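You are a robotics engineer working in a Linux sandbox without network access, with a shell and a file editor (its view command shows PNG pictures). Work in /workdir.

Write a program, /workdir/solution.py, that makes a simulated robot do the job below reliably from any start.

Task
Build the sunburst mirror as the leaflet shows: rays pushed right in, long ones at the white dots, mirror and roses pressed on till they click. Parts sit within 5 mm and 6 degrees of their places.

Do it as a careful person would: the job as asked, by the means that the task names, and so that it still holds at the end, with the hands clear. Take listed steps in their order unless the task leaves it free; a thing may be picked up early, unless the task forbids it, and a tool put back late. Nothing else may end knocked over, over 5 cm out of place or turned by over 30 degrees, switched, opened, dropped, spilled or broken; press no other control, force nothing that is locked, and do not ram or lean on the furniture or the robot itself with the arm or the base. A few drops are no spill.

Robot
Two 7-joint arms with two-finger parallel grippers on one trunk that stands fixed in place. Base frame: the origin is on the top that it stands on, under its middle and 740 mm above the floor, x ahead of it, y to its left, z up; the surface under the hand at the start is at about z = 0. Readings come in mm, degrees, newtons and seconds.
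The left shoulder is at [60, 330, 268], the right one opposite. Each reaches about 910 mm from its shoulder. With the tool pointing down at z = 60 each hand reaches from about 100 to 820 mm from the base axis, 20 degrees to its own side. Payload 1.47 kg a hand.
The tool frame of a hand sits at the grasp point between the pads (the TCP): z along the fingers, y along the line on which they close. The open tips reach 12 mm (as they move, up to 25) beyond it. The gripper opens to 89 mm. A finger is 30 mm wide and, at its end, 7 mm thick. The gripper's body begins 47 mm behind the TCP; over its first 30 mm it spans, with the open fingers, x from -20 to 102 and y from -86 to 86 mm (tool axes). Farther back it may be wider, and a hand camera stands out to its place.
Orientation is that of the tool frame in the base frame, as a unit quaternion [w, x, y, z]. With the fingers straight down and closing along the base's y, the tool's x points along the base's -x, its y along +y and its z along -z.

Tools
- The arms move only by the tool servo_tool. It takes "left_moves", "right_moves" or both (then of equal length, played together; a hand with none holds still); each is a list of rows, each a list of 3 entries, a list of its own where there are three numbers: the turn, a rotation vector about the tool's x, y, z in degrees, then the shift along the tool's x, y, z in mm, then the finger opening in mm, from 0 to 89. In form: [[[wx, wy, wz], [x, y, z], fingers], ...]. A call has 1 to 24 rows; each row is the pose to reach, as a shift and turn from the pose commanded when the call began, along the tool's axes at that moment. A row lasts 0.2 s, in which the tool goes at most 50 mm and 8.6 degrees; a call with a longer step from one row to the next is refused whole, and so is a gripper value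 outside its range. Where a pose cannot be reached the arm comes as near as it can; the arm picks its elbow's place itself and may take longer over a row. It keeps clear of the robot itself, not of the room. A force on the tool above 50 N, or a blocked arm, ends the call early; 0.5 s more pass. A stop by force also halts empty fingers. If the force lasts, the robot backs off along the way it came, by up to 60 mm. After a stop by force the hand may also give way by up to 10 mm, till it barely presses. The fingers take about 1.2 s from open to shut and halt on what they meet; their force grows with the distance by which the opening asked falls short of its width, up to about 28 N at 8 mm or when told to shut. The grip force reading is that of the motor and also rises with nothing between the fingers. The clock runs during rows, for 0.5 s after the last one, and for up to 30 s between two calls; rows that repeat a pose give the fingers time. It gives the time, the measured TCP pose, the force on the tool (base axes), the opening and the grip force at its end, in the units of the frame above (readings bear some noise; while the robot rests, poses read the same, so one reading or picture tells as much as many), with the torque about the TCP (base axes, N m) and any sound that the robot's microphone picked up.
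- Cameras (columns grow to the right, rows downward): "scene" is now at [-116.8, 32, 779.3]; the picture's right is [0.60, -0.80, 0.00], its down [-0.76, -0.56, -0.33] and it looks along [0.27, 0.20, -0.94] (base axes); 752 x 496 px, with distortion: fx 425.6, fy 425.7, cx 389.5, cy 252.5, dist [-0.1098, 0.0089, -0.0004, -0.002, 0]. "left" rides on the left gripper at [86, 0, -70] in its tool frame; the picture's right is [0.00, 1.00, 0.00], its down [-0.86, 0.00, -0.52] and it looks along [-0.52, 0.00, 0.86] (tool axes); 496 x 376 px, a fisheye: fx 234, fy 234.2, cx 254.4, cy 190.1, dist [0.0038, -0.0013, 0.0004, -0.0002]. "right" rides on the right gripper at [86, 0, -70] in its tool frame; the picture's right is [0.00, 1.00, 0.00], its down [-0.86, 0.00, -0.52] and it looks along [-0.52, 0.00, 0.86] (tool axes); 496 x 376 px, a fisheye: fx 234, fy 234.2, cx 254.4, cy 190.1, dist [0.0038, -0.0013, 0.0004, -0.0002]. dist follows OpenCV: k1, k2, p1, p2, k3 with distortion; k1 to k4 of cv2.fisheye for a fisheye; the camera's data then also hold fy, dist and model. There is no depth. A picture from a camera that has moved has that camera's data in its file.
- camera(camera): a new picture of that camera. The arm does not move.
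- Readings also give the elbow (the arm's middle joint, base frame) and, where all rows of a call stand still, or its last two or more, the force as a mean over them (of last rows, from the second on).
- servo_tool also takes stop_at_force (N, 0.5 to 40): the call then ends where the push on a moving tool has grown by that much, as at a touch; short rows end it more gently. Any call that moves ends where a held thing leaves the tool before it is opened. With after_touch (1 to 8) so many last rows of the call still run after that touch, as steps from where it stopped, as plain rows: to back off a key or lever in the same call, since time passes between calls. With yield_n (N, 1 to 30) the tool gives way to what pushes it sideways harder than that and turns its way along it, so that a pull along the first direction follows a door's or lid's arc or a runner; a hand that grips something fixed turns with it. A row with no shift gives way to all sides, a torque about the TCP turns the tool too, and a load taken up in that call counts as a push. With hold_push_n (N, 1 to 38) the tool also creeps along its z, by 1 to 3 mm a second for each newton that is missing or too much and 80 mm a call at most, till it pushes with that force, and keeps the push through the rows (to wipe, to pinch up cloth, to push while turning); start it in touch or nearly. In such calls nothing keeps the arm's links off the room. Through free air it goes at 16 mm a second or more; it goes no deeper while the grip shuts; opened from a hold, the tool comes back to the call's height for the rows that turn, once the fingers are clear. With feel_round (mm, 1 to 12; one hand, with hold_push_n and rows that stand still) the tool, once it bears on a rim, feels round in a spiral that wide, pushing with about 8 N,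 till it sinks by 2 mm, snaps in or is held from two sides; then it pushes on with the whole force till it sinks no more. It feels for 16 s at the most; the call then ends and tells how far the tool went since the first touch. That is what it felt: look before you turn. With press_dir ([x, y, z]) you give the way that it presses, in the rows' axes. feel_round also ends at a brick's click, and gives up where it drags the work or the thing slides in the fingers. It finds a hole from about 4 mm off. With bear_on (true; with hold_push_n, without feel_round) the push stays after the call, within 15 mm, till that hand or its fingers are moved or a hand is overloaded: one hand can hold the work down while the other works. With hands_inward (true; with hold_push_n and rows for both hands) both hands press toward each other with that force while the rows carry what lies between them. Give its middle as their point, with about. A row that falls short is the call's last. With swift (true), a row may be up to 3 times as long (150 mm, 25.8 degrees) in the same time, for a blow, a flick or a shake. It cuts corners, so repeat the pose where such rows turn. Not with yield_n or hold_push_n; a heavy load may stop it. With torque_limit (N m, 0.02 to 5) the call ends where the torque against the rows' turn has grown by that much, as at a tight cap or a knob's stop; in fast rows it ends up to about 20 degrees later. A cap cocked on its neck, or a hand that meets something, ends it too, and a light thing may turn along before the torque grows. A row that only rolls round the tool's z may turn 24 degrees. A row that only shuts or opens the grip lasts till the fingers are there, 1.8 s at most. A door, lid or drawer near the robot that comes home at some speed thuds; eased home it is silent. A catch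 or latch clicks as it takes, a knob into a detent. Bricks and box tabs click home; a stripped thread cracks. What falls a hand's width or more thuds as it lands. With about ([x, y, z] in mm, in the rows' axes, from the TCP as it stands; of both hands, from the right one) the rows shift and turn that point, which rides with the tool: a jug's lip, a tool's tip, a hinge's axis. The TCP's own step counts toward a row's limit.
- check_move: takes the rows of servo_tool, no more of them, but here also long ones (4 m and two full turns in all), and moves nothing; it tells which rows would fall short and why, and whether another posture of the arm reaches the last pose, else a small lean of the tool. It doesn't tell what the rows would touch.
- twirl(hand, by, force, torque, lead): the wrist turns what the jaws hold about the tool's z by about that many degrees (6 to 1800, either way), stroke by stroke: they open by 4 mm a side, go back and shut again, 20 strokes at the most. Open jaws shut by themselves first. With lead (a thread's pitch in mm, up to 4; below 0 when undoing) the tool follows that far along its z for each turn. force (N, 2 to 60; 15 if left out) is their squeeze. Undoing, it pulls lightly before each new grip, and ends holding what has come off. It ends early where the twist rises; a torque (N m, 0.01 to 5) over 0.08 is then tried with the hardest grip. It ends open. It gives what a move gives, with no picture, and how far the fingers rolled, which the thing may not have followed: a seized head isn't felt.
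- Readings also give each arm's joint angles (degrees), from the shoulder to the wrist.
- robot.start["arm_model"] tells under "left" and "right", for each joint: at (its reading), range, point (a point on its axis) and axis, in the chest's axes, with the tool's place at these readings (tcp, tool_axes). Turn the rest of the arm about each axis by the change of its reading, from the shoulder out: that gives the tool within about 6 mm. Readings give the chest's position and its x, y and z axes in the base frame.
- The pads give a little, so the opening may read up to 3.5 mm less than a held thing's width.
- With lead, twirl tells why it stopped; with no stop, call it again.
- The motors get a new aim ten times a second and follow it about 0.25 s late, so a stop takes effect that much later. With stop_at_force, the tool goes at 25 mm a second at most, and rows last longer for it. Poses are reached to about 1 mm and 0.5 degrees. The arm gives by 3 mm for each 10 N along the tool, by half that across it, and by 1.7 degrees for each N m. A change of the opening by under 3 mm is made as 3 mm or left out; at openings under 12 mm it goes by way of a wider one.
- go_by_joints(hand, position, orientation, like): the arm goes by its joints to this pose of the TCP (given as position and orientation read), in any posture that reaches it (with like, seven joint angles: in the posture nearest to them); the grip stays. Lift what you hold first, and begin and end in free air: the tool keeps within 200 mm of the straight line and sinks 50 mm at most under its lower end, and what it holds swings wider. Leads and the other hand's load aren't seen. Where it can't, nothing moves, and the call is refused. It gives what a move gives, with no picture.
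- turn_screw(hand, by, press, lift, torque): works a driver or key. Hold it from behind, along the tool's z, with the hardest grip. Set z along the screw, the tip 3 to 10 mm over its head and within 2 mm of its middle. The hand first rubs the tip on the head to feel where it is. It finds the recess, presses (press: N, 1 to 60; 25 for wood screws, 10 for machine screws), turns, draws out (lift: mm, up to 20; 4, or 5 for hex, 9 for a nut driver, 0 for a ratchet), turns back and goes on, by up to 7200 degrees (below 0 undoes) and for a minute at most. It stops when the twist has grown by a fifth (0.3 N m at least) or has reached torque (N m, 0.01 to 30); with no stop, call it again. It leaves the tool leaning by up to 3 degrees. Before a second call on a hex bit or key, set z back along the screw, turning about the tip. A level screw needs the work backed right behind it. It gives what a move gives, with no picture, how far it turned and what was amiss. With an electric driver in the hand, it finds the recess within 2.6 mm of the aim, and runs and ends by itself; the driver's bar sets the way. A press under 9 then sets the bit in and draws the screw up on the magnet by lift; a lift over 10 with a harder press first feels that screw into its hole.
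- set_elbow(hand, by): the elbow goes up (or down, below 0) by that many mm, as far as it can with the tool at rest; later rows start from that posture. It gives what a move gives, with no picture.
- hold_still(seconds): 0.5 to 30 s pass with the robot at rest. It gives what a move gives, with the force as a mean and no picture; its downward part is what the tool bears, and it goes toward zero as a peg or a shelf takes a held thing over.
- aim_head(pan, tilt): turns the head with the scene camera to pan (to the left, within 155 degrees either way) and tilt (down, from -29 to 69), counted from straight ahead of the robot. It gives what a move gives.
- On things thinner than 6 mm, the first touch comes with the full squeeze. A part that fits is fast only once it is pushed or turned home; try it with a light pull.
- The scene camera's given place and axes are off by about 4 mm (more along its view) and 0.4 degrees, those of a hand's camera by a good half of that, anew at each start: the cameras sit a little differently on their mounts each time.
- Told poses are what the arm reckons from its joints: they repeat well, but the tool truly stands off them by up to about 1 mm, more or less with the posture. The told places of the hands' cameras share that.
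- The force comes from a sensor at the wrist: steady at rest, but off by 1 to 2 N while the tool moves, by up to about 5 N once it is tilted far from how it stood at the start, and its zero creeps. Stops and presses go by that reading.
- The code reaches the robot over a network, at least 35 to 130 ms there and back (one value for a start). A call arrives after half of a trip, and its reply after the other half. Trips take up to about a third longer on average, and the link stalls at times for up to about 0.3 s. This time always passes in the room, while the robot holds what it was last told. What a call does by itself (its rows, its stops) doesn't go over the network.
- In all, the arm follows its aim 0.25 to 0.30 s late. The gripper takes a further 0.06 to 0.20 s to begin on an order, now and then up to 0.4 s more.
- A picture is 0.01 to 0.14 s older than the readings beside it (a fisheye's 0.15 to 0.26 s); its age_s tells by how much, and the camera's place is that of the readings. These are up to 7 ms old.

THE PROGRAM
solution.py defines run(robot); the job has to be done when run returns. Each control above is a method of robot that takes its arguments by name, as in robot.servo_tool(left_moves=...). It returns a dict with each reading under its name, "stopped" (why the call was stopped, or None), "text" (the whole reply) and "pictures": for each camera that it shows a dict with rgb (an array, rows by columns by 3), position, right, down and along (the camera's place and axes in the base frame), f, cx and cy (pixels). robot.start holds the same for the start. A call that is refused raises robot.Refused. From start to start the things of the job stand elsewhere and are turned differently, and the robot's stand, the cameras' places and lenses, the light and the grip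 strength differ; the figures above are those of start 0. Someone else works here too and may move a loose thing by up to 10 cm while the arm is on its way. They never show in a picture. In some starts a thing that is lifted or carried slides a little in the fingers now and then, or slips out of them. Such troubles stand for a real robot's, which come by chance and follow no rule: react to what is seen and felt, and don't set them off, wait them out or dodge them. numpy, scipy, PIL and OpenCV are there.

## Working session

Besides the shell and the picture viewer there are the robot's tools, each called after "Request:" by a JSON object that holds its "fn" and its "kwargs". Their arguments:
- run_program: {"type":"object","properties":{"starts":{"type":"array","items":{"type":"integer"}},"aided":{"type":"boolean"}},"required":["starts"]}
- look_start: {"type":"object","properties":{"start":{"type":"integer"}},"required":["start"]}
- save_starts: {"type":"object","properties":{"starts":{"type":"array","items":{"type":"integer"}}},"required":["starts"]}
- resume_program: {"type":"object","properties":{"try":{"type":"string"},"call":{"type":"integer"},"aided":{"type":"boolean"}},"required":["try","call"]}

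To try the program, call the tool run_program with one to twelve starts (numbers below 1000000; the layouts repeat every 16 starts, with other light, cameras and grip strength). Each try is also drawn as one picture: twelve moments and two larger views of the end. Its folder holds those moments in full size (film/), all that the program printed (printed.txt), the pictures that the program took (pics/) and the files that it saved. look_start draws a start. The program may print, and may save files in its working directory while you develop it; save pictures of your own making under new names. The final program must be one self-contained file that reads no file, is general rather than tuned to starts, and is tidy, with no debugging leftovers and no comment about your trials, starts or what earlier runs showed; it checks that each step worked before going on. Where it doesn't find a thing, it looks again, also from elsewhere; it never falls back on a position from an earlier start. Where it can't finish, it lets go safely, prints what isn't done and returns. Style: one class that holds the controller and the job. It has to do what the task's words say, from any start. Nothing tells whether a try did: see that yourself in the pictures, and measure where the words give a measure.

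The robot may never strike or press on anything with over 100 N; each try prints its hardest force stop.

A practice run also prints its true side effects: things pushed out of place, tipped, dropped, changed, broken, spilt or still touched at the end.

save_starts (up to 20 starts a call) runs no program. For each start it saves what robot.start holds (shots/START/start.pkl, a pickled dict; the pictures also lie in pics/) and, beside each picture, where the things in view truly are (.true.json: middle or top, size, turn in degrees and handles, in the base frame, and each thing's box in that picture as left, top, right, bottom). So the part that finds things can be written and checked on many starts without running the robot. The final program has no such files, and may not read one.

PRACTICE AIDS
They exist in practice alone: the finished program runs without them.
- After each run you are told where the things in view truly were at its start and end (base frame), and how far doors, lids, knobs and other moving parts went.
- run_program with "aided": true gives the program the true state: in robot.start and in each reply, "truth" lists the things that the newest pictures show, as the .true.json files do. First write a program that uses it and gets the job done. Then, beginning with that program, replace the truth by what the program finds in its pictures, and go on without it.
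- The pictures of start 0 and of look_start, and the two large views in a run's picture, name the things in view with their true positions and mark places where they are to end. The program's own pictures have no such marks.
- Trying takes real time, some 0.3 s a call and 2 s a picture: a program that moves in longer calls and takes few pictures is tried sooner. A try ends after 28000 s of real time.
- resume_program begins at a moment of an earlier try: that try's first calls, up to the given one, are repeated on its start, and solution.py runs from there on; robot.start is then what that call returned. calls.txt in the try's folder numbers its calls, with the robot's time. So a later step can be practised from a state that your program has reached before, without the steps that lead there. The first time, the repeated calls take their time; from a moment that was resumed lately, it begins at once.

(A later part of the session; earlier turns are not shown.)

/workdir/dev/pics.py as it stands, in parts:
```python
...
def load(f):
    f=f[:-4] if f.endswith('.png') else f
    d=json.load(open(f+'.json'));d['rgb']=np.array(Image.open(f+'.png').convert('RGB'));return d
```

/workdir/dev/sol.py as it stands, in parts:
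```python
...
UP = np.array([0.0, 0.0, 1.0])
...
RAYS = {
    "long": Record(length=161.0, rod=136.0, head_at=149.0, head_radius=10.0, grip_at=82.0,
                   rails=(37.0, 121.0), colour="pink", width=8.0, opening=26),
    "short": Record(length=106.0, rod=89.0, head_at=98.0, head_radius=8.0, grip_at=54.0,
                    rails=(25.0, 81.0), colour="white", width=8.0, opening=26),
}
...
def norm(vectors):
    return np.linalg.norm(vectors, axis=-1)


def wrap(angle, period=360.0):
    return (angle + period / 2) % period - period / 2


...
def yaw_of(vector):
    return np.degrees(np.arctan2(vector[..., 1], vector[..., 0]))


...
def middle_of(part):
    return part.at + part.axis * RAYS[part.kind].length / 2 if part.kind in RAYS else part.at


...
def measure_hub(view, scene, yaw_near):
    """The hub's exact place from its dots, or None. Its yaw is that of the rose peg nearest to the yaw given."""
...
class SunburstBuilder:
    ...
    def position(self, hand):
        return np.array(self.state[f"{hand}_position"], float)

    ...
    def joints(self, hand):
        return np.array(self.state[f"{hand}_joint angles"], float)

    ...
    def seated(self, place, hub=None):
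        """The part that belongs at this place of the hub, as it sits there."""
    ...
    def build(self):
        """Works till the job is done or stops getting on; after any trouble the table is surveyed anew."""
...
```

View /tmp/m.png

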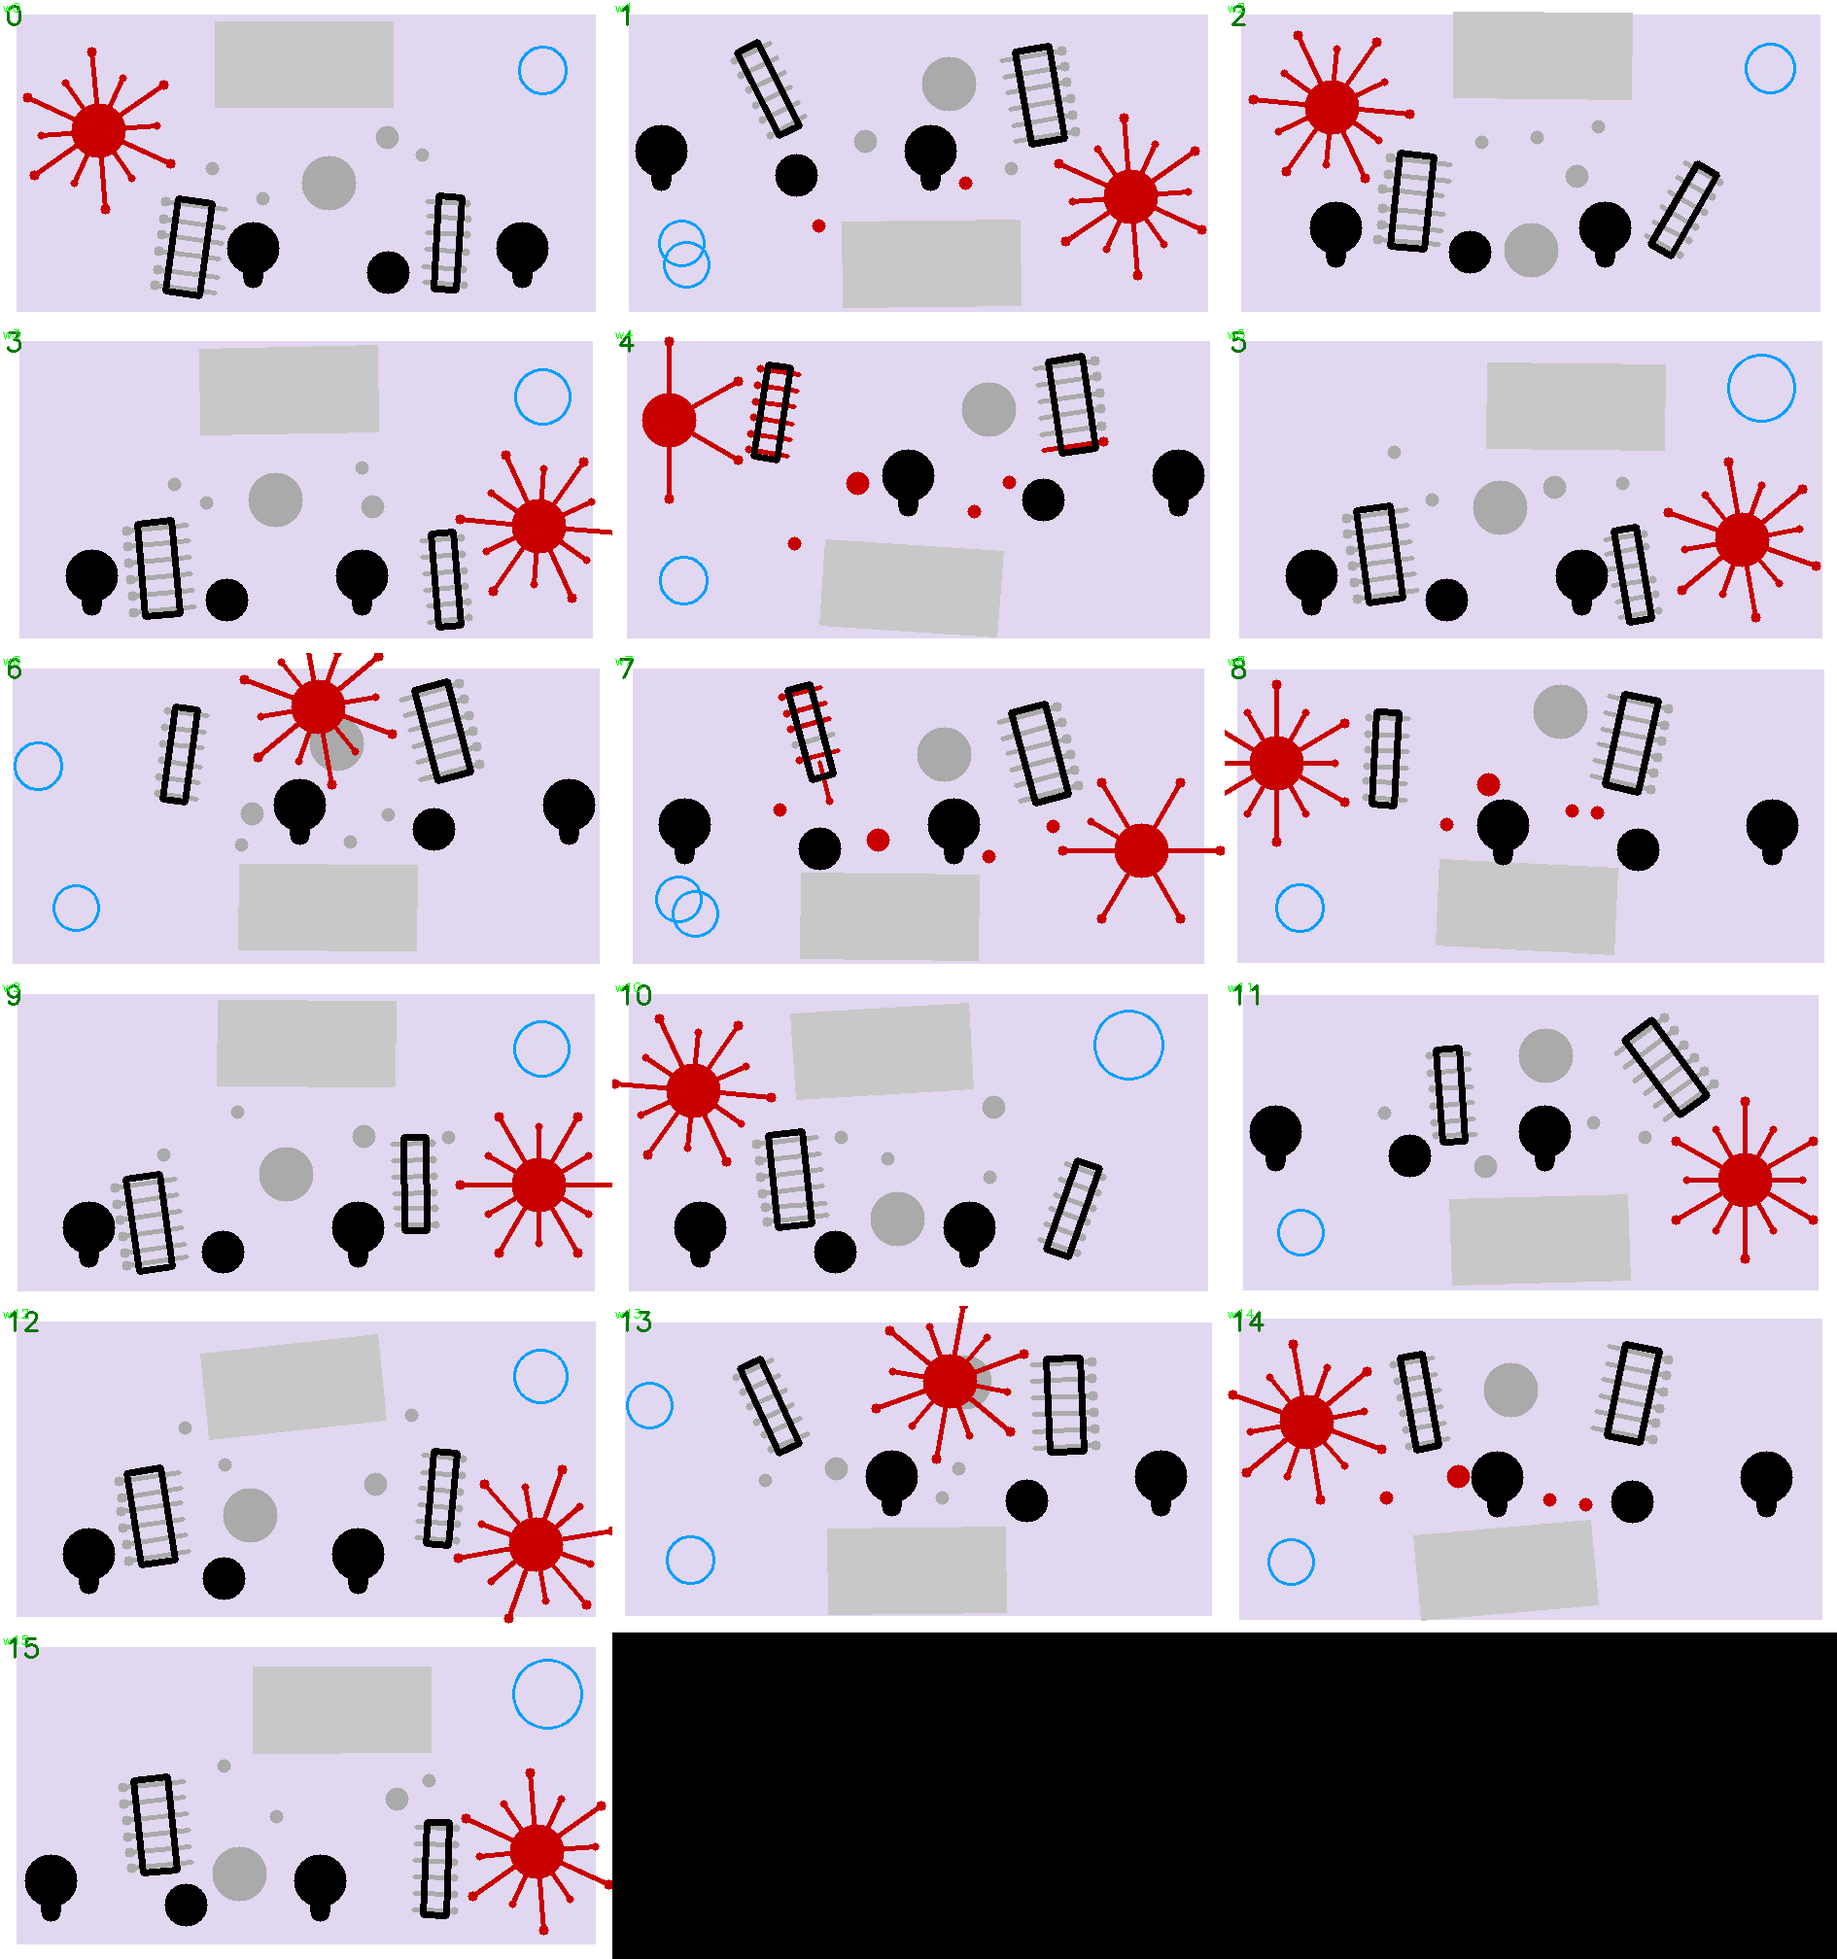

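```bash
cd /workdir && cat > dev/hook.py <<'E'


# ======== dev hook
import pickle, traceback, time, os, sys
np.set_printoptions(precision=1, suppress=True, linewidth=220)
KN = {'hub': 'hub', 'long': 'long rosebud', 'short': 'short pearl', 'mirror': 'mirror', 'rose': 'paper rose'}
OPT = dict()  # OPTIONS
class Proxy:
    def __init__(s, r): s.r = r; s.start = r.start; s.Refused = r.Refused; s.n = OPT.get('call', 0); s.truth = r.start.get('truth'); s.f = open('log.txt', 'w'); s.b = None; s.last = None; s.all = []
    def log(s, *a): print(f"{s.n:4d} {s.b.state['t']:6.1f}", *a, file=s.f, flush=True)
    def near(s, kind, at):
        c = [t for t in s.truth or [] if KN[kind] in t['name'] and 'rack' not in t['name']]
        t = min(c, key=lambda t: norm(np.array(t['centre']) - at), default=None)
        return t if t and norm((np.array(t['centre']) - at)[:2]) < 30 else None
    def __getattr__(s, name):
        def f(**k):
            s.n += 1; b = s.b
            try: o = getattr(s.r, name)(**k)
            except s.Refused as e: s.log('REFUSED', name, e, k.get('like'), b.joints(k.get('hand', 'left'))); raise
            if o.get('truth'): s.truth = o['truth']
            s.all.append((s.n, name, {a: v for a, v in o.items() if a not in ('pictures', 'text')}))
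            ex = [l for l in o['text'].splitlines() if l.startswith('heard') or 'reach' in l or 'would' in l]
            if o['stopped'] or ex: s.log('!!', name, str(o['stopped'])[:110], [l[:200] for l in ex])
            if name == 'go_by_joints' and np.abs(np.array(o[k['hand'] + '_joint angles']) - k['like']).max() > 10: s.log('!! posture', np.array(k['like']), o[k['hand'] + '_joint angles'])
            if b.held and name != 'camera' and s.truth:
                h = b.held; p = np.array(o[h.hand + '_position']); R = Rotation.from_quat(np.roll(o[h.hand + '_orientation'], -1)).as_matrix()
                m = h.at + (middle_of(h.part) - h.part.at + UP * {'hub': 16.5, 'mirror': 5.5, 'rose': 14.7}.get(h.part.kind, 0)) @ h.axes
                t = s.near(h.part.kind, p + R @ m)
                if t:
                    d = (t['centre'] - p) @ R - m
                    if s.last is None or s.last[0] is not h or norm(d - s.last[1]) > 1.8: s.last = (h, d); s.log('   inhand', h.part.kind, d, 'tilt', t['tilt'], 'w', o[h.hand + '_grip_width'], o[h.hand + '_grip_force'])
            return o
        return f
class Dev(SunburstBuilder):
    def log(b, *a): b.robot.log(*a)
    def err(b, part):
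        t = b.robot.near(part.kind, middle_of(part))
        return '' if not t else f"err {(middle_of(part) - t['centre'])[:2]} {wrap((yaw_of(part.axis) if part.kind in RAYS else part.yaw) - t['yaw'], 120):.1f} z{t['centre'][2]} tilt{t['tilt']}"
    def see_hub(b, v):
        m = super().see_hub(v); h = measure_hub(v, b.scene, 0)
        b.log('  hub', b.hub.at[:2], round(b.hub.yaw, 2), f'moved {m:.1f} n{len(h.angles)} sc{h.scale:.3f} mf{h.misfit:.2f}', b.err(b.hub)); return m
    def see_part(b, v, p):
        m = super().see_part(v, p)
        if p.kind != 'hub': b.log('  part', p.kind, middle_of(p), f"moved {m:.1f} mf{getattr(p, 'misfit', 0):.1f}", b.err(p))
        return m
    def calibrate(b, h): super().calibrate(h); b.log('calib', h, h in b.mounts and np.round(b.mounts[h], 2).tolist())
    def explore(b):
        b.log('explore'); super().explore(); s = b.scene
        b.log('scene', s.table.centre, s.table.half, s.leaflet.foot, round(s.leaflet.yaw), s.tall, list(s.racks), ''.join(p.kind[0] for p in b.loose))
        pickle.dump((s.table, s.leaflet, s.tall, [b.hub] + b.loose), open(f'world{b.robot.n}.pkl', 'wb')); b.world = b.robot.n
    def take(b, p, plan): b.log(' take', p.kind, plan.hand, middle_of(p), [getattr(plan.style, a) for a in ('spin', 'pitch', 'roll', 'slide')], round(plan.cost)); return super().take(p, plan)
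    def lay(b, l, plan): b.log(' lay', l.kind, plan.hand, middle_of(l), round(plan.cost)); return super().lay(l, plan)
    def feel(b, h, s):
        f = super().feel(h, s); b.log('      feel', b.position(h), f); return f
    def touch_down(b, *a): r = super().touch_down(*a); b.log('  touch', round(r, 2)); return r
    def sits_well(b, v): a = b.held.at.copy(); r = super().sits_well(v); b.log('  sits', b.held.part.kind, b.held.style.spin, r, a, b.held.at - a); return r
    def fit(b, p): b.log('FIT', p.kind, p.angle); return super().fit(p)
    def push_home(b, p): b.log('PUSH', p.kind, p.angle, p.gap); return super().push_home(p)
    def inspect(b, places):
        super().inspect(places); o = []; H = b.robot.near('hub', b.hub.at)
        for p in b.places:
            t = b.robot.near(p.kind, middle_of(b.seated(p)))
            if p.filled or any(p is q for q in places): o.append(f"{p.kind[0]}{p.angle}:{f'{p.gap:.1f}' if p.filled else 'EMPTY'}" + (f"({norm((np.array(t['centre']) - H['centre'])[:2]) - norm((middle_of(b.seated(p)) - b.hub.at)[:2]):.1f},{t['centre'][2]:.0f})" if t and H else ''))
        b.log('  inspect', *o)
    def work(b):
        pickle.dump({k: v for k, v in vars(b).items() if k not in ('robot', 'state', 'scene')} | dict(racks=b.scene.racks), open(f'state{b.robot.n}.pkl', 'wb'))
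        if sum(p.home for p in b.places) >= OPT.get('upto', 99): return False
        try: return super().work()
        except RuntimeError as e:
            b.log('TROUBLE', e); OPT['troubles'] = OPT.get('troubles', 99) - 1
            if OPT['troubles'] < 0: return False
            raise
def run(robot):
    p = Proxy(robot); b = p.b = Dev(p); t = time.time()
    if 'call' in OPT:
        d = pickle.load(open(f"/workdir/runs/{OPT['run']}/state{OPT['call']}.pkl", 'rb')); w = pickle.load(open(f"/workdir/runs/{OPT['run']}/world{d['world']}.pkl", 'rb'))
        b.scene = Record(table=w[0], leaflet=w[1], tall=w[2], racks=d.pop('racks')); vars(b).update(d); pickle.dump(w, open(f'world{b.world}.pkl', 'wb'))
        b.explore = lambda: vars(b).pop('explore')
    try: b.build()
    except Exception: traceback.print_exc(limit=-3, file=sys.stdout)
    pickle.dump(p.all, open('replies.pkl', 'wb'))
    print('calls', p.n, 'real', round(time.time() - t), 'cpu', round(time.process_time()))
E
cat > dev/build.sh <<'E'
#!/bin/bash
# build.sh [dev-hook] [options]
cd /workdir; cat src/*.py > dev/sol.py
if [ -n "$1" ]; then cat dev/sol.py dev/$1.py | sed "s/^OPT = dict()  # OPTIONS/OPT = dict($2)/" > solution.py; else cp dev/sol.py solution.py; fi
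E
dev/build.sh hook "troubles=2"
```

```text
(no output)
```

Request:
{"fn": "run_program", "kwargs": {"starts": [11], "aided": true}}

```text
start 11: the program ran to its end; ended at 564 s after 329 calls; force stops 0; side effects: sb rose1 broken; picture: runs/013_start11/film.png
truly, at the start (base frame, mm): sunburst hub middle [242.0, -332.0, 16.0], turned -101.0 degrees; long rosebud ray middle [297.0, -567.0, 18.0], turned -54.0 degrees; long rosebud ray middle [265.0, -590.0, 18.0], turned -54.0 degrees; long rosebud ray middle [232.0, -614.0, 18.0], turned -54.0 degrees; long rosebud ray middle [200.0, -638.0, 18.0], turned -54.0 degrees; long rosebud ray middle [168.0, -661.0, 18.0], turned -54.0 degrees; long rosebud ray middle [136.0, -685.0, 18.0], turned -54.0 degrees; short pearl ray middle [247.0, -97.0, 18.0], turned 94.0 degrees; short pearl ray middle [207.0, -100.0, 18.0], turned 94.0 degrees; short pearl ray middle [168.0, -102.0, 18.0], turned 94.0 degrees; short pearl ray middle [128.0, -105.0, 18.0], turned 94.0 degrees; short pearl ray middle [88.0, -108.0, 18.0], turned 94.0 degrees; short pearl ray middle [48.0, -111.0, 18.0], turned 94.0 degrees; round gilt mirror middle [-29.0, -187.0, 6.0], turned 75.0 degrees; pink paper rose middle [81.0, -449.0, 15.0], turned 114.0 degrees; pink paper rose middle [45.0, -572.0, 15.0], turned 2.0 degrees
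truly, at the end (base frame, mm): sunburst hub middle [-172.0, -995.0, 16.0], turned -61.0 degrees; long rosebud ray middle [295.0, -568.0, 18.0], turned -54.0 degrees; long rosebud ray middle [263.0, -591.0, 18.0], turned -54.0 degrees; long rosebud ray middle [231.0, -615.0, 18.0], turned -54.0 degrees; long rosebud ray middle [199.0, -639.0, 18.0], turned -54.0 degrees; long rosebud ray middle [166.0, -663.0, 18.0], turned -54.0 degrees; long rosebud ray middle [-99.0, -869.0, 7.0], turned 59.0 degrees; short pearl ray middle [247.0, -97.0, 18.0], turned 94.0 degrees; short pearl ray middle [207.0, -100.0, 18.0], turned 94.0 degrees; short pearl ray middle [168.0, -102.0, 18.0], turned 94.0 degrees; short pearl ray middle [128.0, -105.0, 18.0], turned 94.0 degrees; short pearl ray middle [88.0, -108.0, 18.0], turned 94.0 degrees; short pearl ray middle [48.0, -111.0, 18.0], turned 94.0 degrees; round gilt mirror middle [-29.0, -187.0, 6.0], turned 75.0 degrees; pink paper rose middle [81.0, -449.0, 15.0], turned 114.0 degrees; pink paper rose middle [276.0, -804.0, 15.0], turned -32.0 degrees
Looking again: a move was refused (it found no way there; nothing moved).
Not fitted: long at 0 degrees, long at 60 degrees, long at 120 degrees, long at 180 degrees, long at 240 degrees, long at 300 degrees, short at 30 degrees, short at 90 degrees, short at 150 degrees, short at 210 degrees, short at 270 degrees, short at 330 degrees, mirror at 0 degrees, rose at 0 degrees, rose at 120 degrees, rose at 240 degrees.
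calls 329 real 661 cpu 30
```

```bash
cd /workdir && cut -c1-190 runs/013_start11/log.txt | head -120
```

```text
   0    0.0 explore
  35   49.5 scene [  32. -292.    0.] [360. 704.] [-101. -328.    0.] -178 [(array([-189.9,  273.9,    0. ]), np.float64(55.0))] ['long', 'short'] llllllssssssmrrr
  50   87.7   hub [ 241.  -331.9] 19.3 moved 5.2 n6 sc0.999 mf0.25 err [-1.   0.1] 0.3 z16.0 tilt0
  50   87.7 calib right [-0.71, -0.76, 2.54, -0.13, -0.02, -0.12]
  50   87.7  take rose right [  44. -574.    0.] [90, 14, 0, 0] 22
  54   93.5   part rose [  44.3 -572.4   -0. ] moved 1.6 mf0.0 err [-0.7 -0.4] -2.0 z15.0 tilt0
  59   99.7 !! servo_tool None ['heard: crack']
  59   99.7    inhand rose [0.2 0.2 0.2] tilt 0 w 28.9 28.3
  59  101.4  lay rose right [ 276. -804.    0.] 6
  66  113.6  take hub right [ 241.  -331.9    0. ] [300, 0, 0, 0] 41
  68  114.8 !! posture [  -6.7   -2.9  -19.9  130.7   80.9    5.4 -115.5] [-19.0, -2.8, -7.8, 130.7, 81.1, 6.1, -115.3]
  70  119.5   hub [ 240.9 -331.8] 19.3 moved 0.1 n6 sc1.000 mf0.12 err [-1.1  0.2] 0.3 z16.0 tilt0
  75  125.9    inhand hub [1.  0.4 0.7] tilt 0 w 9.9 27.7
  75  127.5  lay hub right [ -60. -796.    0.] 8
  77  130.7 REFUSED go_by_joints it found no way there; nothing moved [-93.78399340548017, 10.028434404861267, -10.811144515886438, 123.05521111220413, 2.4625226875136517, 47.21116437518963,
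  77  130.7 TROUBLE a move was refused (it found no way there; nothing moved)
  78  131.8  lay hub right [ -44. -788.    0.] 6
  85  143.0 explore
  86  143.0 !! posture [-90.  -5.   0.  95.   0.  90.   0.] [-78.4, -5.0, -10.7, 94.8, -1.1, 90.3, 0.8]
  89  148.2 !! posture [-90.  -5.   0.  95.   0.  90.   0.] [-78.4, -4.9, -10.8, 94.8, -1.1, 90.3, 0.7]
  92  151.8 !! posture [-90.  -5.   0.  95.   0.  90.   0.] [-78.4, -4.9, -10.8, 94.8, -1.1, 90.3, 0.7]
  95  154.6 !! posture [-90.  -5.   0.  95.   0.  90.   0.] [-78.4, -4.9, -10.8, 94.8, -1.1, 90.3, 0.7]
  98  158.2 !! posture [-90.  -5.   0.  95.   0.  90.   0.] [-78.4, -4.9, -10.8, 94.8, -1.1, 90.3, 0.7]
 101  161.0 !! posture [-90.  -5.   0.  95.   0.  90.   0.] [-78.4, -4.9, -10.8, 94.8, -1.1, 90.3, 0.7]
 122  192.4 scene [  32. -294.    0.] [360. 706.] [-101. -330.    0.] -179 [(array([-191.7,  276.9,    0. ]), np.float64(57.099280828433955))] ['long', 'short'] llllllssssssmrrr
 122  192.4  take hub right [ -44. -786.    0.] [75, 0, 0, 0] 3
 125  205.1   hub [ -44.  -787.7] 80.76 moved 2.6 n6 sc0.997 mf0.58 err [-1.  -0.7] 0.8 z16.0 tilt0
 130  212.3    inhand hub [-1.   0.4  0.2] tilt 0 w 9.5 27.5
 130  214.0  lay hub right [ -60. -796.    0.] 1
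 136  221.7 calib left False
 136  221.7 FIT long 0
 136  221.7  take long right [ 137.1 -687.    15. ] [0, 0, 10, 0] 27
 140  227.6   part long [ 134.4 -686.5   18. ] moved 4.2 mf-1.2 err [-1.6 -1.5] 0.8 z18.0 tilt0
 145  233.8    inhand long [-0.  -0.1 -0.4] tilt 0 w 8.4 28.3
 148  239.8   hub [ -59.6 -797.1] 60.07 moved 1.2 n5 sc1.000 mf0.09 err [-0.6 -1.1] 0.1 z16.0 tilt0
 148  239.8   sits long 0 True [82.3  0.  17.1] [0. 0. 0.]
 150  245.1       feel [   1.1 -668.8   53.4] [ 0.3 -0.7 -0.2]
 151  247.0       feel [   1.1 -669.2   45. ] [ 0.3 -0.2  0. ]
 152  248.4       feel [   0.3 -668.7   43.2] [ 0.3 -0.4  0.6]
 152  248.4   touch 2.39
 157  256.1       feel [  15.8 -665.4   31.7] [ 0.1 -0.5  0. ]
 158  257.7       feel [  13.5 -670.6   31.6] [ 0.2 -0.2 -0.3]
 159  259.4       feel [  10.1 -674.5   31. ] [-0.1 -0.3 -0.7]
 160  261.0       feel [   8.9 -678.7   31.8] [ 0.4 -0.4 -0.8]
 161  262.7       feel [   5.7 -683.3   31.7] [ 0.3 -0.4 -1.2]
 162  264.3       feel [   2.9 -688.4   31.6] [ 0.4 -0.1 -0.9]
 167  273.2   hub [ -70.1 -815.1] 60.18 moved 21.0 n6 sc1.001 mf0.22 err [-1.1 -0.1] 0.2 z16.0 tilt0
 167  273.2   inspect l0:19.9(21.4,7)
 167  273.2 PUSH long 0 19.90370674050979
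 174  287.0       feel [   2.  -688.7   29.5] [ 0.1 -0.5  0.2]
 175  288.7       feel [   0.4 -693.4   30.4] [ 0.5 -0.3  0.2]
 176  290.3       feel [  -3.8 -697.5   29.7] [ 0.6  0.  -0.2]
 177  292.0       feel [  -5.1 -701.9   29.7] [ 0.3 -0.3 -0.1]
 178  293.6       feel [  -8.3 -706.3   29.5] [0.7 0.3 0.3]
 183  302.7   hub [ -80.1 -832.6] 60.43 moved 20.4 n6 sc0.999 mf0.25 err [-0.1 -0.6] 0.4 z16.0 tilt0
 183  302.7   inspect l0:20.0(21.5,7)
 183  302.7 PUSH long 0 20.02584702607524
 190  315.6       feel [  -7.6 -705.6   29.3] [ 0.3 -0.3 -0.2]
 191  317.2       feel [ -10.5 -710.2   29.6] [ 0.1  0.  -0.1]
 192  318.9       feel [ -12.5 -713.9   29.4] [0.9 0.1 0.3]
 193  320.6       feel [ -15.1 -718.9   29.5] [ 0.4 -0.4 -0.1]
 194  322.2       feel [ -17.5 -723.3   29.7] [0.5 0.  0.3]
 199  330.9   hub [ -90.7 -850.9] 59.53 moved 22.2 n6 sc1.000 mf0.22 err [-0.7  0.1] 0.5 z16.0 tilt0
 199  330.9   inspect l0:20.1(22.4,7)
 199  330.9 PUSH long 0 20.134228728355428
 206  344.2       feel [ -15.9 -725.8   29.6] [ 0.1 -0.5 -0.1]
 207  345.9       feel [ -18.3 -729.5   29.5] [ 1.  -0.1  0.2]
 208  347.5       feel [ -21.5 -734.5   29.6] [ 0.2 -0.4  0.1]
 209  349.2       feel [ -23.5 -739.8   30.8] [ 0.2 -0.5  0.1]
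 210  350.8       feel [ -26.5 -742.7   29.4] [0.8 0.6 0.7]
 215  359.3   hub [-100.7 -867.8] 60.05 moved 20.2 n6 sc1.001 mf0.30 err [-0.7  0.2] 0.1 z16.0 tilt0
 215  359.3   inspect l0:20.1(22.0,7)
 215  359.3 PUSH long 0 20.112964144747863
 217  361.4 !! posture [-102.4    1.9    0.4  137.4   -0.    40.8   17.9] [-87.0, 1.9, -15.0, 137.4, 0.6, 40.8, 17.5]
 222  372.3       feel [ -27.8 -741.2   29.1] [ 0.3 -0.2  0.3]
 223  374.0       feel [ -30.7 -746.    29.5] [0.2 0.  0.1]
 224  375.6       feel [ -32.7 -749.5   29.5] [ 0.4 -0.3  0.1]
 225  377.3       feel [ -35.6 -754.6   29.8] [0.7 0.2 0.4]
 226  378.9       feel [ -37.8 -759.8   29.1] [0.5 0.  0.4]
 231  387.6   hub [-110.9 -886. ] 59.68 moved 21.3 n6 sc0.999 mf0.30 err [-0.9  0. ] 0.7 z16.0 tilt0
 231  387.6   inspect l0:19.9(21.5,7)
 231  387.6 PUSH long 0 19.862810138832526
 238  400.6       feel [ -37.2 -760.4   29.4] [ 0.1 -0.6  0.1]
 239  402.2       feel [ -39.9 -764.6   29.3] [ 0.4 -0.3  0.1]
 240  403.9       feel [ -42.4 -769.    30.1] [0.7 0.  0.3]
 241  405.5       feel [ -45.  -773.    29.3] [0.3 0.  0. ]
 242  407.2       feel [ -47.4 -778.6   30. ] [ 0.5 -0.1  0.1]
 247  415.6   hub [-121.5 -903.9] 59.34 moved 21.2 n6 sc1.000 mf0.21 err [-0.5  0.1] 0.3 z16.0 tilt0
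 247  415.6   inspect l0:20.0(21.6,7)
 247  415.6 PUSH long 0 19.958729468293054
 255  429.5       feel [ -47.2 -777.8   29. ] [ 0.3 -0.5  0.2]
 256  431.2       feel [ -49.8 -782.7   29.3] [0.7 0.  0.1]
 257  432.9       feel [ -52.5 -786.5   29.6] [ 0.7 -0.5  0.1]
 258  434.5       feel [ -54.7 -790.4   29.3] [ 0.6  0.3 -0.1]
 259  436.1       feel [ -57.5 -795.4   29.6] [ 0.2 -0.5  0. ]
 264  444.7   hub [-131.5 -922.2] 59.51 moved 21.0 n6 sc1.004 mf0.26 err [-0.5 -0.2] 0.5 z16.0 tilt0
 264  444.7   inspect l0:20.7(22.0,7)
 264  444.7 PUSH long 0 20.685894837777596
 271  457.9       feel [ -57.5 -795.8   29.2] [ 0.3 -0.7  0. ]
 272  459.6       feel [ -59.8 -799.9   29.4] [0.7 0.1 0.5]
 273  461.3       feel [ -62.6 -804.7   29.8] [ 0.4 -0.3  0.2]
 274  462.9       feel [ -66.  -810.2   29.5] [ 0.2 -0.4  0.3]
 275  464.6       feel [ -68.2 -814.1   29.6] [ 0.7 -0.2  0.5]
 280  473.2   hub [-142.4 -940.5] 59.43 moved 21.5 n6 sc1.002 mf0.25 err [-1.4 -0.5] 0.4 z16.0 tilt0
 280  473.2   inspect l0:20.5(21.5,7)
 280  473.2 PUSH long 0 20.53836121334507
 287  486.4       feel [ -68.2 -814.4   29.4] [ 0.3 -0.6  0. ]
 288  488.1       feel [ -70.7 -819.    29.3] [0.7 0.  0.3]
 289  489.8       feel [ -73.3 -823.6   29.3] [ 0.4 -0.3  0. ]
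 290  491.4       feel [ -76.5 -827.    30.8] [0.7 0.  0.2]
 291  493.2       feel [ -78.8 -833.1   29.2] [0.7 0.2 0.1]
 296  502.1   hub [-152.8 -959.1] 59.24 moved 21.5 n6 sc1.003 mf0.22 err [-0.8 -1.1] 0.2 z16.0 tilt0
 296  502.1   inspect l0:20.5(21.1,7)
 296  502.1 PUSH long 0 20.45636120425895
 303  515.1       feel [ -78.4 -833.2   30. ] [ 0.4 -0.4 -0.2]
 304  516.7       feel [ -81.1 -838.    30.1] [ 0.5 -0.4  0.1]
 305  518.4       feel [ -83.3 -841.3   30.4] [ 0.7 -0.1  0.2]
 306  520.2       feel [ -86.6 -847.3   30.7] [ 0.7 -0.2  0.4]
 307  521.9       feel [ -89.  -851.    30.2] [ 0.7 -0.4  0.7]
 312  531.0   hub [-163.4 -977. ] 58.95 moved 21.1 n6 sc1.002 mf0.21 err [-1.4 -1. ] -0.1 z16.0 tilt0
```

```bash
cd /workdir && sed -n 149,163p runs/013_start11/calls.txt | cut -c1-200; python - <<'E'
import pickle,numpy as np
from scipy.spatial.transform import Rotation as Ro
np.set_printoptions(precision=2,suppress=True,linewidth=200)
A=pickle.load(open('/workdir/runs/013_start11/replies.pkl','rb'))
for n,name,o in A:
    if (148<n<163 or 172<n<179 or 188<n<195) and name!='camera':
        R=Ro.from_quat(np.roll(o['right_orientation'],-1)).as_matrix();p=np.array(o['right_position'])
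        print(n,p,o['right_orientation'],np.degrees([R[2,0],R[2,1],np.arctan2(R[1,0],R[0,0])]),'tip',(p+R@[82.3,0,17.1])[2].round(2),o['right_ft_force'],np.array(o['right_moment'])@R)
print(A[150][2].keys())
E
```

```text
149 245.1 s servo_tool
150 247.0 s servo_tool
151 248.4 s servo_tool
152 250.1 s servo_tool
153 251.7 s servo_tool
154 253.2 s servo_tool
155 254.6 s servo_tool
156 256.1 s servo_tool
157 257.7 s servo_tool
158 259.4 s servo_tool
159 261.0 s servo_tool
160 262.7 s servo_tool
161 264.3 s servo_tool
162 265.6 s servo_tool
163 267.2 s servo_tool
149 [   1.1 -668.7   53.4] [0.0, -0.5, 0.866, 0.0] [  -0.    0. -120.] tip 36.3 [0.2, -0.5, -0.1] [-0.07 -0.04 -0.02]
150 [   1.1 -668.8   53.4] [0.0, -0.5, 0.866, 0.0] [  -0.    0. -120.] tip 36.3 [0.3, -0.7, -0.2] [-0.09 -0.05 -0.02]
151 [   1.1 -669.2   45. ] [0.0, -0.5, 0.866, 0.0] [  -0.    0. -120.] tip 27.9 [0.3, -0.2, 0.0] [-0.06 -0.01 -0.01]
152 [   0.3 -668.7   43.2] [-0.001, -0.5, 0.866, 0.0] [   0.1     0.06 -120.  ] tip 26.24 [0.3, -0.4, 0.6] [-0.11  0.03 -0.01]
153 [  17.1 -662.7   47.4] [0.0, -0.5, 0.866, 0.0] [  -0.    0. -120.] tip 30.3 [0.1, -0.4, -0.3] [-0.05 -0.04 -0.01]
154 [  15.1 -665.9   32.3] [0.0, -0.5, 0.866, 0.0] [  -0.    0. -120.] tip 15.2 [0.2, -0.4, -0.1] [-0.06 -0.04 -0.01]
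155 [  16.8 -666.    30.9] [0.0, -0.5, 0.866, 0.0] [  -0.    0. -120.] tip 13.8 [0.4, -0.3, -0.2] [-0.08  0.01 -0.03]
156 [  15.8 -665.4   31.7] [0.0, -0.5, 0.866, 0.0] [  -0.    0. -120.] tip 14.6 [0.0, -0.5, -0.2] [-0.03 -0.05 -0.02]
157 [  15.8 -665.4   31.7] [0.0, -0.5, 0.866, 0.0] [  -0.    0. -120.] tip 14.6 [0.1, -0.5, 0.0] [-0.04 -0.05 -0.03]
158 [  13.5 -670.6   31.6] [0.001, -0.5, 0.866, 0.0] [  -0.1    -0.06 -120.  ] tip 14.36 [0.2, -0.2, -0.3] [-0.06 -0.07 -0.02]
159 [  10.1 -674.5   31. ] [0.001, -0.5, 0.866, 0.0] [  -0.1    -0.06 -120.  ] tip 13.76 [-0.1, -0.3, -0.7] [-0.04 -0.11 -0.01]
160 [   8.9 -678.7   31.8] [0.001, -0.5, 0.866, 0.0] [  -0.1    -0.06 -120.  ] tip 14.56 [0.4, -0.4, -0.8] [-0.08 -0.1  -0.02]
161 [   5.7 -683.3   31.7] [0.001, -0.5, 0.866, 0.0] [  -0.1    -0.06 -120.  ] tip 14.46 [0.3, -0.4, -1.2] [-0.1  -0.11 -0.02]
162 [   2.9 -688.4   31.6] [0.001, -0.5, 0.866, 0.0] [  -0.1    -0.06 -120.  ] tip 14.36 [0.4, -0.1, -0.9] [-0.07 -0.05 -0.02]
173 [   2.  -688.7   29.5] [0.001, -0.501, 0.866, 0.001] [  -0.16    0.04 -119.9 ] tip 12.18 [0.2, -0.4, 0.2] [-0.05 -0.04 -0.02]
174 [   2.  -688.7   29.5] [0.001, -0.501, 0.866, 0.001] [  -0.16    0.04 -119.9 ] tip 12.18 [0.1, -0.5, 0.2] [-0.05 -0.06 -0.02]
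175 [   0.4 -693.4   30.4] [0.001, -0.501, 0.866, 0.001] [  -0.16    0.04 -119.9 ] tip 13.08 [0.5, -0.3, 0.2] [-0.08 -0.04 -0.03]
176 [  -3.8 -697.5   29.7] [0.001, -0.501, 0.866, 0.001] [  -0.16    0.04 -119.9 ] tip 12.38 [0.6, 0.0, -0.2] [-0.09 -0.09 -0.02]
177 [  -5.1 -701.9   29.7] [0.001, -0.501, 0.866, 0.001] [  -0.16    0.04 -119.9 ] tip 12.38 [0.3, -0.3, -0.1] [-0.06 -0.02 -0.01]
178 [  -8.3 -706.3   29.5] [0.001, -0.501, 0.866, 0.001] [  -0.16    0.04 -119.9 ] tip 12.18 [0.7, 0.3, 0.3] [-0.1  -0.03 -0.03]
189 [  -7.6 -705.6   29.3] [0.001, -0.503, 0.864, 0.001] [  -0.16    0.04 -119.59] tip 11.97 [0.3, -0.5, -0.1] [-0.1  -0.03 -0.02]
190 [  -7.6 -705.6   29.3] [0.001, -0.503, 0.864, 0.001] [  -0.16    0.04 -119.59] tip 11.97 [0.3, -0.3, -0.2] [-0.07 -0.01 -0.02]
191 [ -10.5 -710.2   29.6] [0.001, -0.503, 0.864, 0.001] [  -0.16    0.04 -119.59] tip 12.27 [0.1, 0.0, -0.1] [-0.03 -0.04  0.  ]
192 [ -12.5 -713.9   29.4] [0.001, -0.503, 0.864, 0.001] [  -0.16    0.04 -119.59] tip 12.07 [0.9, 0.1, 0.3] [-0.1  -0.01 -0.03]
193 [ -15.1 -718.9   29.5] [0.001, -0.503, 0.864, 0.001] [  -0.16    0.04 -119.59] tip 12.17 [0.4, -0.4, -0.1] [-0.1  -0.03 -0.02]
194 [ -17.5 -723.3   29.7] [0.001, -0.503, 0.864, 0.001] [  -0.16    0.04 -119.59] tip 12.37 [0.5, 0.0, 0.3] [-0.08 -0.07 -0.02]
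dict_keys(['stopped', 't', 'left_position', 'left_orientation', 'left_ft_force', 'left_mean force', 'left_moment', 'left_grip_width', 'left_grip_force', 'left_joint angles', 'left_elbow', 'right_position', 'right_orientation', 'right_ft_force', 'right_mean force', 'right_moment', 'right_grip_width', 'right_grip_force', 'right_joint angles', 'right_elbow', "right joints allow a turn about the tool's z of", 'chest position', 'chest axes', 'head pan, tilt', 'truth'])
```

```bash
cd /workdir && cat dev/e10.py | cut -c1-220; cut -c1-130 runs/012_start13/printed.txt | head -70; grep -a -i "touch\|hub" runs/003_start13/printed.txt | cut -c1-100 | head
```

```text
def run(robot):
    np.set_printoptions(suppress=True)
    b=B(robot);b.g['right']=0;b.g['left']=0
    Z=np.array([0,0,1.]);a=-54;u=down(a)[:,0];v=np.cross(Z,u);A=np.array([u,v,Z])
    def pr():
        h=tr(b,'hub')[0];l=[t for t in b.st['truth'] if 'long' in t['name']][0];return h,l['centre'],l['yaw'],l['tilt'],l['foot_top_z'],round(float(np.linalg.norm(np.subtract(h[0],l['centre'])[:2])),1),[x for x in b.st['
    p=b.cmd['right'][0].copy()
    for d in (4,8,12,16,20,24,28,20,10,0,-2):
        b.go('right',p-d*u,step=2);print(d,(A@b.st['right_ft_force']).round(1),pr())
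    b.go('right',g=30);b.go('right',b.cmd['right'][0]+80*Z);b.go('right',b.cmd['right'][0]+150*u);print(pr())
    p=b.cmd['left'][0].copy()
    b.go('left',p-3*u,step=1);print('slid',pr())
    for z in(5,10,20,40):
        b.go('left',p-3*u+z*Z,step=5);print(z,pr())
    b.pic('right');b.pic('left')
    for d in (-30,-60,0,-60):
        b.go('left',R=down(a+180+d));print(d,pr())
    b.go('left',p+40*Z+60*u);b.go('left',p+40*Z-60*u);b.go('left',p+40*Z);print(pr())
    b.go('left',p,step=5);print(pr())
4 [ 7.8 -1.3  1.4] (([293.0, 157.0, 16.0], 66.0, 0), [367.0, 57.0, 13.0], -54.0, 0, [3.0, 23.0], 124.4, [])
8 [12.1 -1.   2.5] (([293.0, 158.0, 16.0], 66.0, 0), [366.0, 58.0, 13.0], -54.0, 1, [2.0, 23.0], 123.8, [])
12 [15.8 -1.9  3.4] (([292.0, 159.0, 16.0], 66.0, 0), [365.0, 59.0, 13.0], -54.0, 1, [2.0, 24.0], 123.8, [])
16 [19.7 -2.5  4.3] (([291.0, 160.0, 16.0], 66.0, 0), [365.0, 60.0, 13.0], -54.0, 1, [2.0, 24.0], 124.4, [])
20 [23.4 -3.   4.5] (([290.0, 162.0, 16.0], 66.0, 0), [364.0, 61.0, 13.0], -54.0, 0, [2.0, 23.0], 125.2, [])
24 [25.8 -3.1  3.9] (([290.0, 162.0, 16.0], 67.0, 0), [363.0, 62.0, 13.0], -54.0, 0, [2.0, 23.0], 123.8, [])
28 [28.7 -3.5  4. ] (([289.0, 163.0, 16.0], 67.0, 0), [363.0, 63.0, 12.0], -54.0, 1, [1.0, 23.0], 124.4, [])
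20 [17.3 -0.3 -0.4] (([289.0, 163.0, 16.0], 67.0, 0), [362.0, 63.0, 11.0], -55.0, 1, [0.0, 23.0], 123.8, [])
10 [10.  -0.5 -1.4] (([291.0, 160.0, 16.0], 66.0, 0), [364.0, 60.0, 11.0], -54.0, 1, [0.0, 23.0], 123.8, [])
0 [ 3.3  1.1 -3. ] (([293.0, 156.0, 16.0], 66.0, 0), [367.0, 55.0, 12.0], -54.0, 1, [0.0, 24.0], 125.2, [])
-2 [ 2.5 -0.2 -2. ] (([294.0, 156.0, 17.0], 66.0, 0), [368.0, 55.0, 12.0], -54.0, 2, [0.0, 24.0], 125.2, [])
(([295.0, 155.0, 16.0], 66.0, 0), [369.0, 54.0, 11.0], -54.0, 1, [0.0, 23.0], 125.2, [])
slid (([293.0, 157.0, 16.0], 66.0, 0), [369.0, 54.0, 11.0], -54.0, 1, [0.0, 23.0], 128.0, [])
5 (([293.0, 157.0, 20.0], 66.0, 0), [369.0, 54.0, 13.0], -54.0, 3, [-1.0, 27.0], 128.0, [])
10 (([293.0, 158.0, 26.0], 66.0, 0), [369.0, 54.0, 18.0], -54.0, 4, [3.0, 33.0], 128.8, [])
20 (([293.0, 158.0, 36.0], 66.0, 0), [369.0, 54.0, 28.0], -54.0, 4, [13.0, 43.0], 128.8, [])
40 (([293.0, 157.0, 56.0], 66.0, 0), [368.0, 54.0, 48.0], -54.0, 4, [33.0, 63.0], 127.4, [])
-30 (([293.0, 158.0, 56.0], 36.0, 0), [308.0, 31.0, 48.0], -83.0, 4, [32.0, 63.0], 127.9, [])
-60 (([294.0, 158.0, 56.0], 6.0, 0), [242.0, 40.0, 48.0], -113.0, 4, [33.0, 63.0], 128.9, [])
0 (([293.0, 158.0, 56.0], 66.0, 0), [368.0, 54.0, 48.0], -54.0, 4, [33.0, 63.0], 128.2, [])
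-60 (([293.0, 158.0, 56.0], 6.0, 0), [242.0, 41.0, 47.0], -114.0, 4, [32.0, 63.0], 127.6, [])
(([295.0, 155.0, 56.0], 6.0, 0), [244.0, 38.0, 48.0], -113.0, 4, [32.0, 63.0], 127.6, [])
(([296.0, 156.0, 16.0], 6.0, 0), [244.0, 40.0, 16.0], -114.0, 2, [3.0, 30.0], 127.1, [])
touch89 14.6 [295.1, 274.9, 12.3] F [-0.1, -0.2, -0.1] M [0.03, -0.01, 0.01] g 88.8 0.1 ["stopped in
touch40 20.5 [294.6, 275.1, 24.3] F [0.1, -0.4, 0.1] M [0.05, 0.0, 0.01] g 39.2 0.1 ["stopped in row
touch8 26.0 [295.0, 275.1, 25.0] F [-0.5, -0.6, 1.2] M [0.05, -0.03, 0.01] g 8.8 0.0 ["stopped in ro
touch0 31.4 [295.2, 275.1, 24.2] F [-0.1, -0.2, 0.8] M [0.04, 0.0, 0.01] g 0.0 20.9 ["stopped in row
hubtop 39.5 [295.1, 154.4, 47.5] F [0.0, -0.7, 0.6] M [0.11, 0.0, 0.01] g 30.0 0.1 ["stopped in row 
```

```bash
cd /workdir && python - <<'E'
import pickle,numpy as np
from scipy.spatial.transform import Rotation as Ro
np.set_printoptions(precision=2,suppress=True,linewidth=200)
A=pickle.load(open('/workdir/runs/013_start11/replies.pkl','rb'))
for n,name,o in A:
    if 148<n<228 and 'right_mean force' in o:
        R=Ro.from_quat(np.roll(o['right_orientation'],-1)).as_matrix();p=np.array(o['right_position'])
        m=o['right_mean force']
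        print(n,p[2],m if n<151 else '',np.array(m)@R if not isinstance(m,str) else '',np.array(o['right_ft_force'])@R)
for n,name,o in A:
    if 54<n<66: print(n,name,o.get('right_position'),o.get('right_grip_width'),o.get('right_grip_force'))
E
grep -a REFUSED runs/013_start11/log.txt
```

```text
150 53.4 [0.31, -0.57, -0.14] [ 0.34 -0.55  0.14] [ 0.46 -0.61  0.2 ]
151 45.0  [ 0.18 -0.36  0.05] [ 0.02 -0.36  0.  ]
152 43.2  [ 0.12 -0.35 -0.34] [ 0.2  -0.46 -0.6 ]
154 32.3  [ 0.32 -0.49  0.21] [ 0.25 -0.37  0.1 ]
155 30.9  [ 0.22 -0.5   0.06] [ 0.06 -0.5   0.2 ]
156 31.7  [ 0.35 -0.32  0.1 ] [ 0.43 -0.25  0.2 ]
157 31.7  [ 0.38 -0.31  0.13] [ 0.38 -0.34  0.  ]
158 31.6  [ 0.15 -0.28  0.49] [ 0.07 -0.27  0.3 ]
159 31.0  [ 0.14 -0.15  0.78] [ 0.31 -0.06  0.7 ]
160 31.8  [ 0.13 -0.48  0.89] [ 0.15 -0.55  0.8 ]
161 31.7  [ 0.08 -0.4   1.1 ] [ 0.2  -0.46  1.2 ]
162 31.6  [-0.2  -0.3   0.99] [-0.11 -0.4   0.9 ]
163 31.6  [-0.01 -0.32  0.31] [-0.15 -0.26  0.1 ]
166 230.1  [-0.34  0.53  0.01] [-0.54  0.66  0.1 ]
168 230.1  [-0.41  0.58 -0.04] [-0.46  0.61 -0.1 ]
173 29.5  [ 0.27 -0.28 -0.11] [ 0.25 -0.37 -0.2 ]
174 29.5  [ 0.28 -0.28 -0.13] [ 0.38 -0.34 -0.2 ]
175 30.4  [-0.26 -0.61 -0.34] [ 0.01 -0.58 -0.2 ]
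176 29.7  [-0.38 -0.53 -0.05] [-0.3  -0.52  0.2 ]
177 29.7  [-0.07 -0.32 -0.05] [ 0.11 -0.41  0.1 ]
178 29.5  [-0.6  -0.46 -0.37] [-0.61 -0.46 -0.3 ]
179 29.5  [-0.01 -0.47 -0.09] [ 0.28 -0.51 -0.  ]
182 230.4  [-0.11  0.52 -0.17] [-0.1   0.63 -0.2 ]
184 230.3  [-0.08  0.52 -0.14] [ 0.11  0.4  -0.1 ]
189 29.3  [ 0.15 -0.46  0.08] [ 0.29 -0.51  0.1 ]
190 29.3  [ 0.15 -0.48  0.09] [ 0.11 -0.41  0.2 ]
191 29.6  [-0.2  -0.38  0.01] [-0.05 -0.09  0.1 ]
192 29.4  [-0.53 -0.77 -0.44] [-0.53 -0.73 -0.3 ]
193 29.5  [ 0.04 -0.5  -0.16] [ 0.15 -0.55  0.1 ]
194 29.7  [-0.43 -0.51 -0.32] [-0.25 -0.43 -0.3 ]
195 29.7  [ 0.27 -0.36 -0.13] [ 0.61 -0.35 -0.2 ]
198 230.0  [-0.17  0.35 -0.21] [-0.11  0.41 -0.2 ]
200 229.9  [-0.17  0.36 -0.22] [-0.11  0.41  0.  ]
205 29.6  [ 0.29 -0.38  0.02] [ 0.47 -0.39  0.1 ]
206 29.6  [ 0.26 -0.4   0.04] [ 0.38 -0.34  0.1 ]
207 29.5  [-0.55 -0.74 -0.42] [-0.43 -0.91 -0.2 ]
208 29.6  [ 0.03 -0.41 -0.19] [ 0.24 -0.38 -0.1 ]
209 30.8  [ 0.17 -0.44 -0.14] [ 0.33 -0.43 -0.1 ]
210 29.4  [-1.1  -0.5  -0.89] [-0.93 -0.38 -0.69]
211 29.5  [-0.07 -0.53  0.03] [ 0.24 -0.38  0.1 ]
214 230.6  [ 0.01  0.56 -0.18] [ 0.13  0.62 -0.3 ]
216 230.6  [-0.01  0.55 -0.18] [ 0.04  0.67 -0.3 ]
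221 29.1  [ 0.15 -0.28 -0.25] [ 0.07 -0.27 -0.2 ]
222 29.1  [ 0.17 -0.29 -0.24] [ 0.02 -0.36 -0.3 ]
223 29.5  [-0.52 -0.3  -0.34] [-0.1  -0.17 -0.1 ]
224 29.5  [-0.35 -0.55 -0.29] [ 0.06 -0.5  -0.1 ]
225 29.8  [-0.7  -0.49 -0.45] [-0.52 -0.51 -0.4 ]
226 29.1  [-0.45 -0.48 -0.45] [-0.25 -0.44 -0.4 ]
227 29.0  [ 0.14 -0.44  0.12] [ 0.2  -0.46  0.2 ]
55 servo_tool [44.2, -572.1, 60.8] 47.9 0.0
56 servo_tool [44.9, -567.4, 30.7] 47.9 0.0
57 servo_tool [43.7, -567.6, 28.5] 47.9 0.1
58 servo_tool [43.6, -567.8, 28.6] 29.3 27.7
59 servo_tool [43.9, -582.6, 101.0] 28.9 28.3
60 go_by_joints [129.9, -591.8, 152.2] 28.9 28.1
61 go_by_joints [279.0, -800.6, 106.0] 28.9 27.4
62 servo_tool [277.8, -799.3, 58.9] 28.9 28.2
63 servo_tool [278.8, -800.3, 30.9] 28.9 28.2
64 servo_tool [278.7, -800.2, 29.0] 28.9 28.2
65 servo_tool [278.7, -800.2, 28.9] 39.1 0.1
  77  130.7 REFUSED go_by_joints it found no way there; nothing moved [-93.78399340548017, 10.028434404861267, -10.811144515886438, 123.05521111220413, 2.4625226875136517, 47.21116437518963, -106.09648435977883] [   4.7    8.2  -47.7  135.9  106.5  -21.3 -111.3]
```

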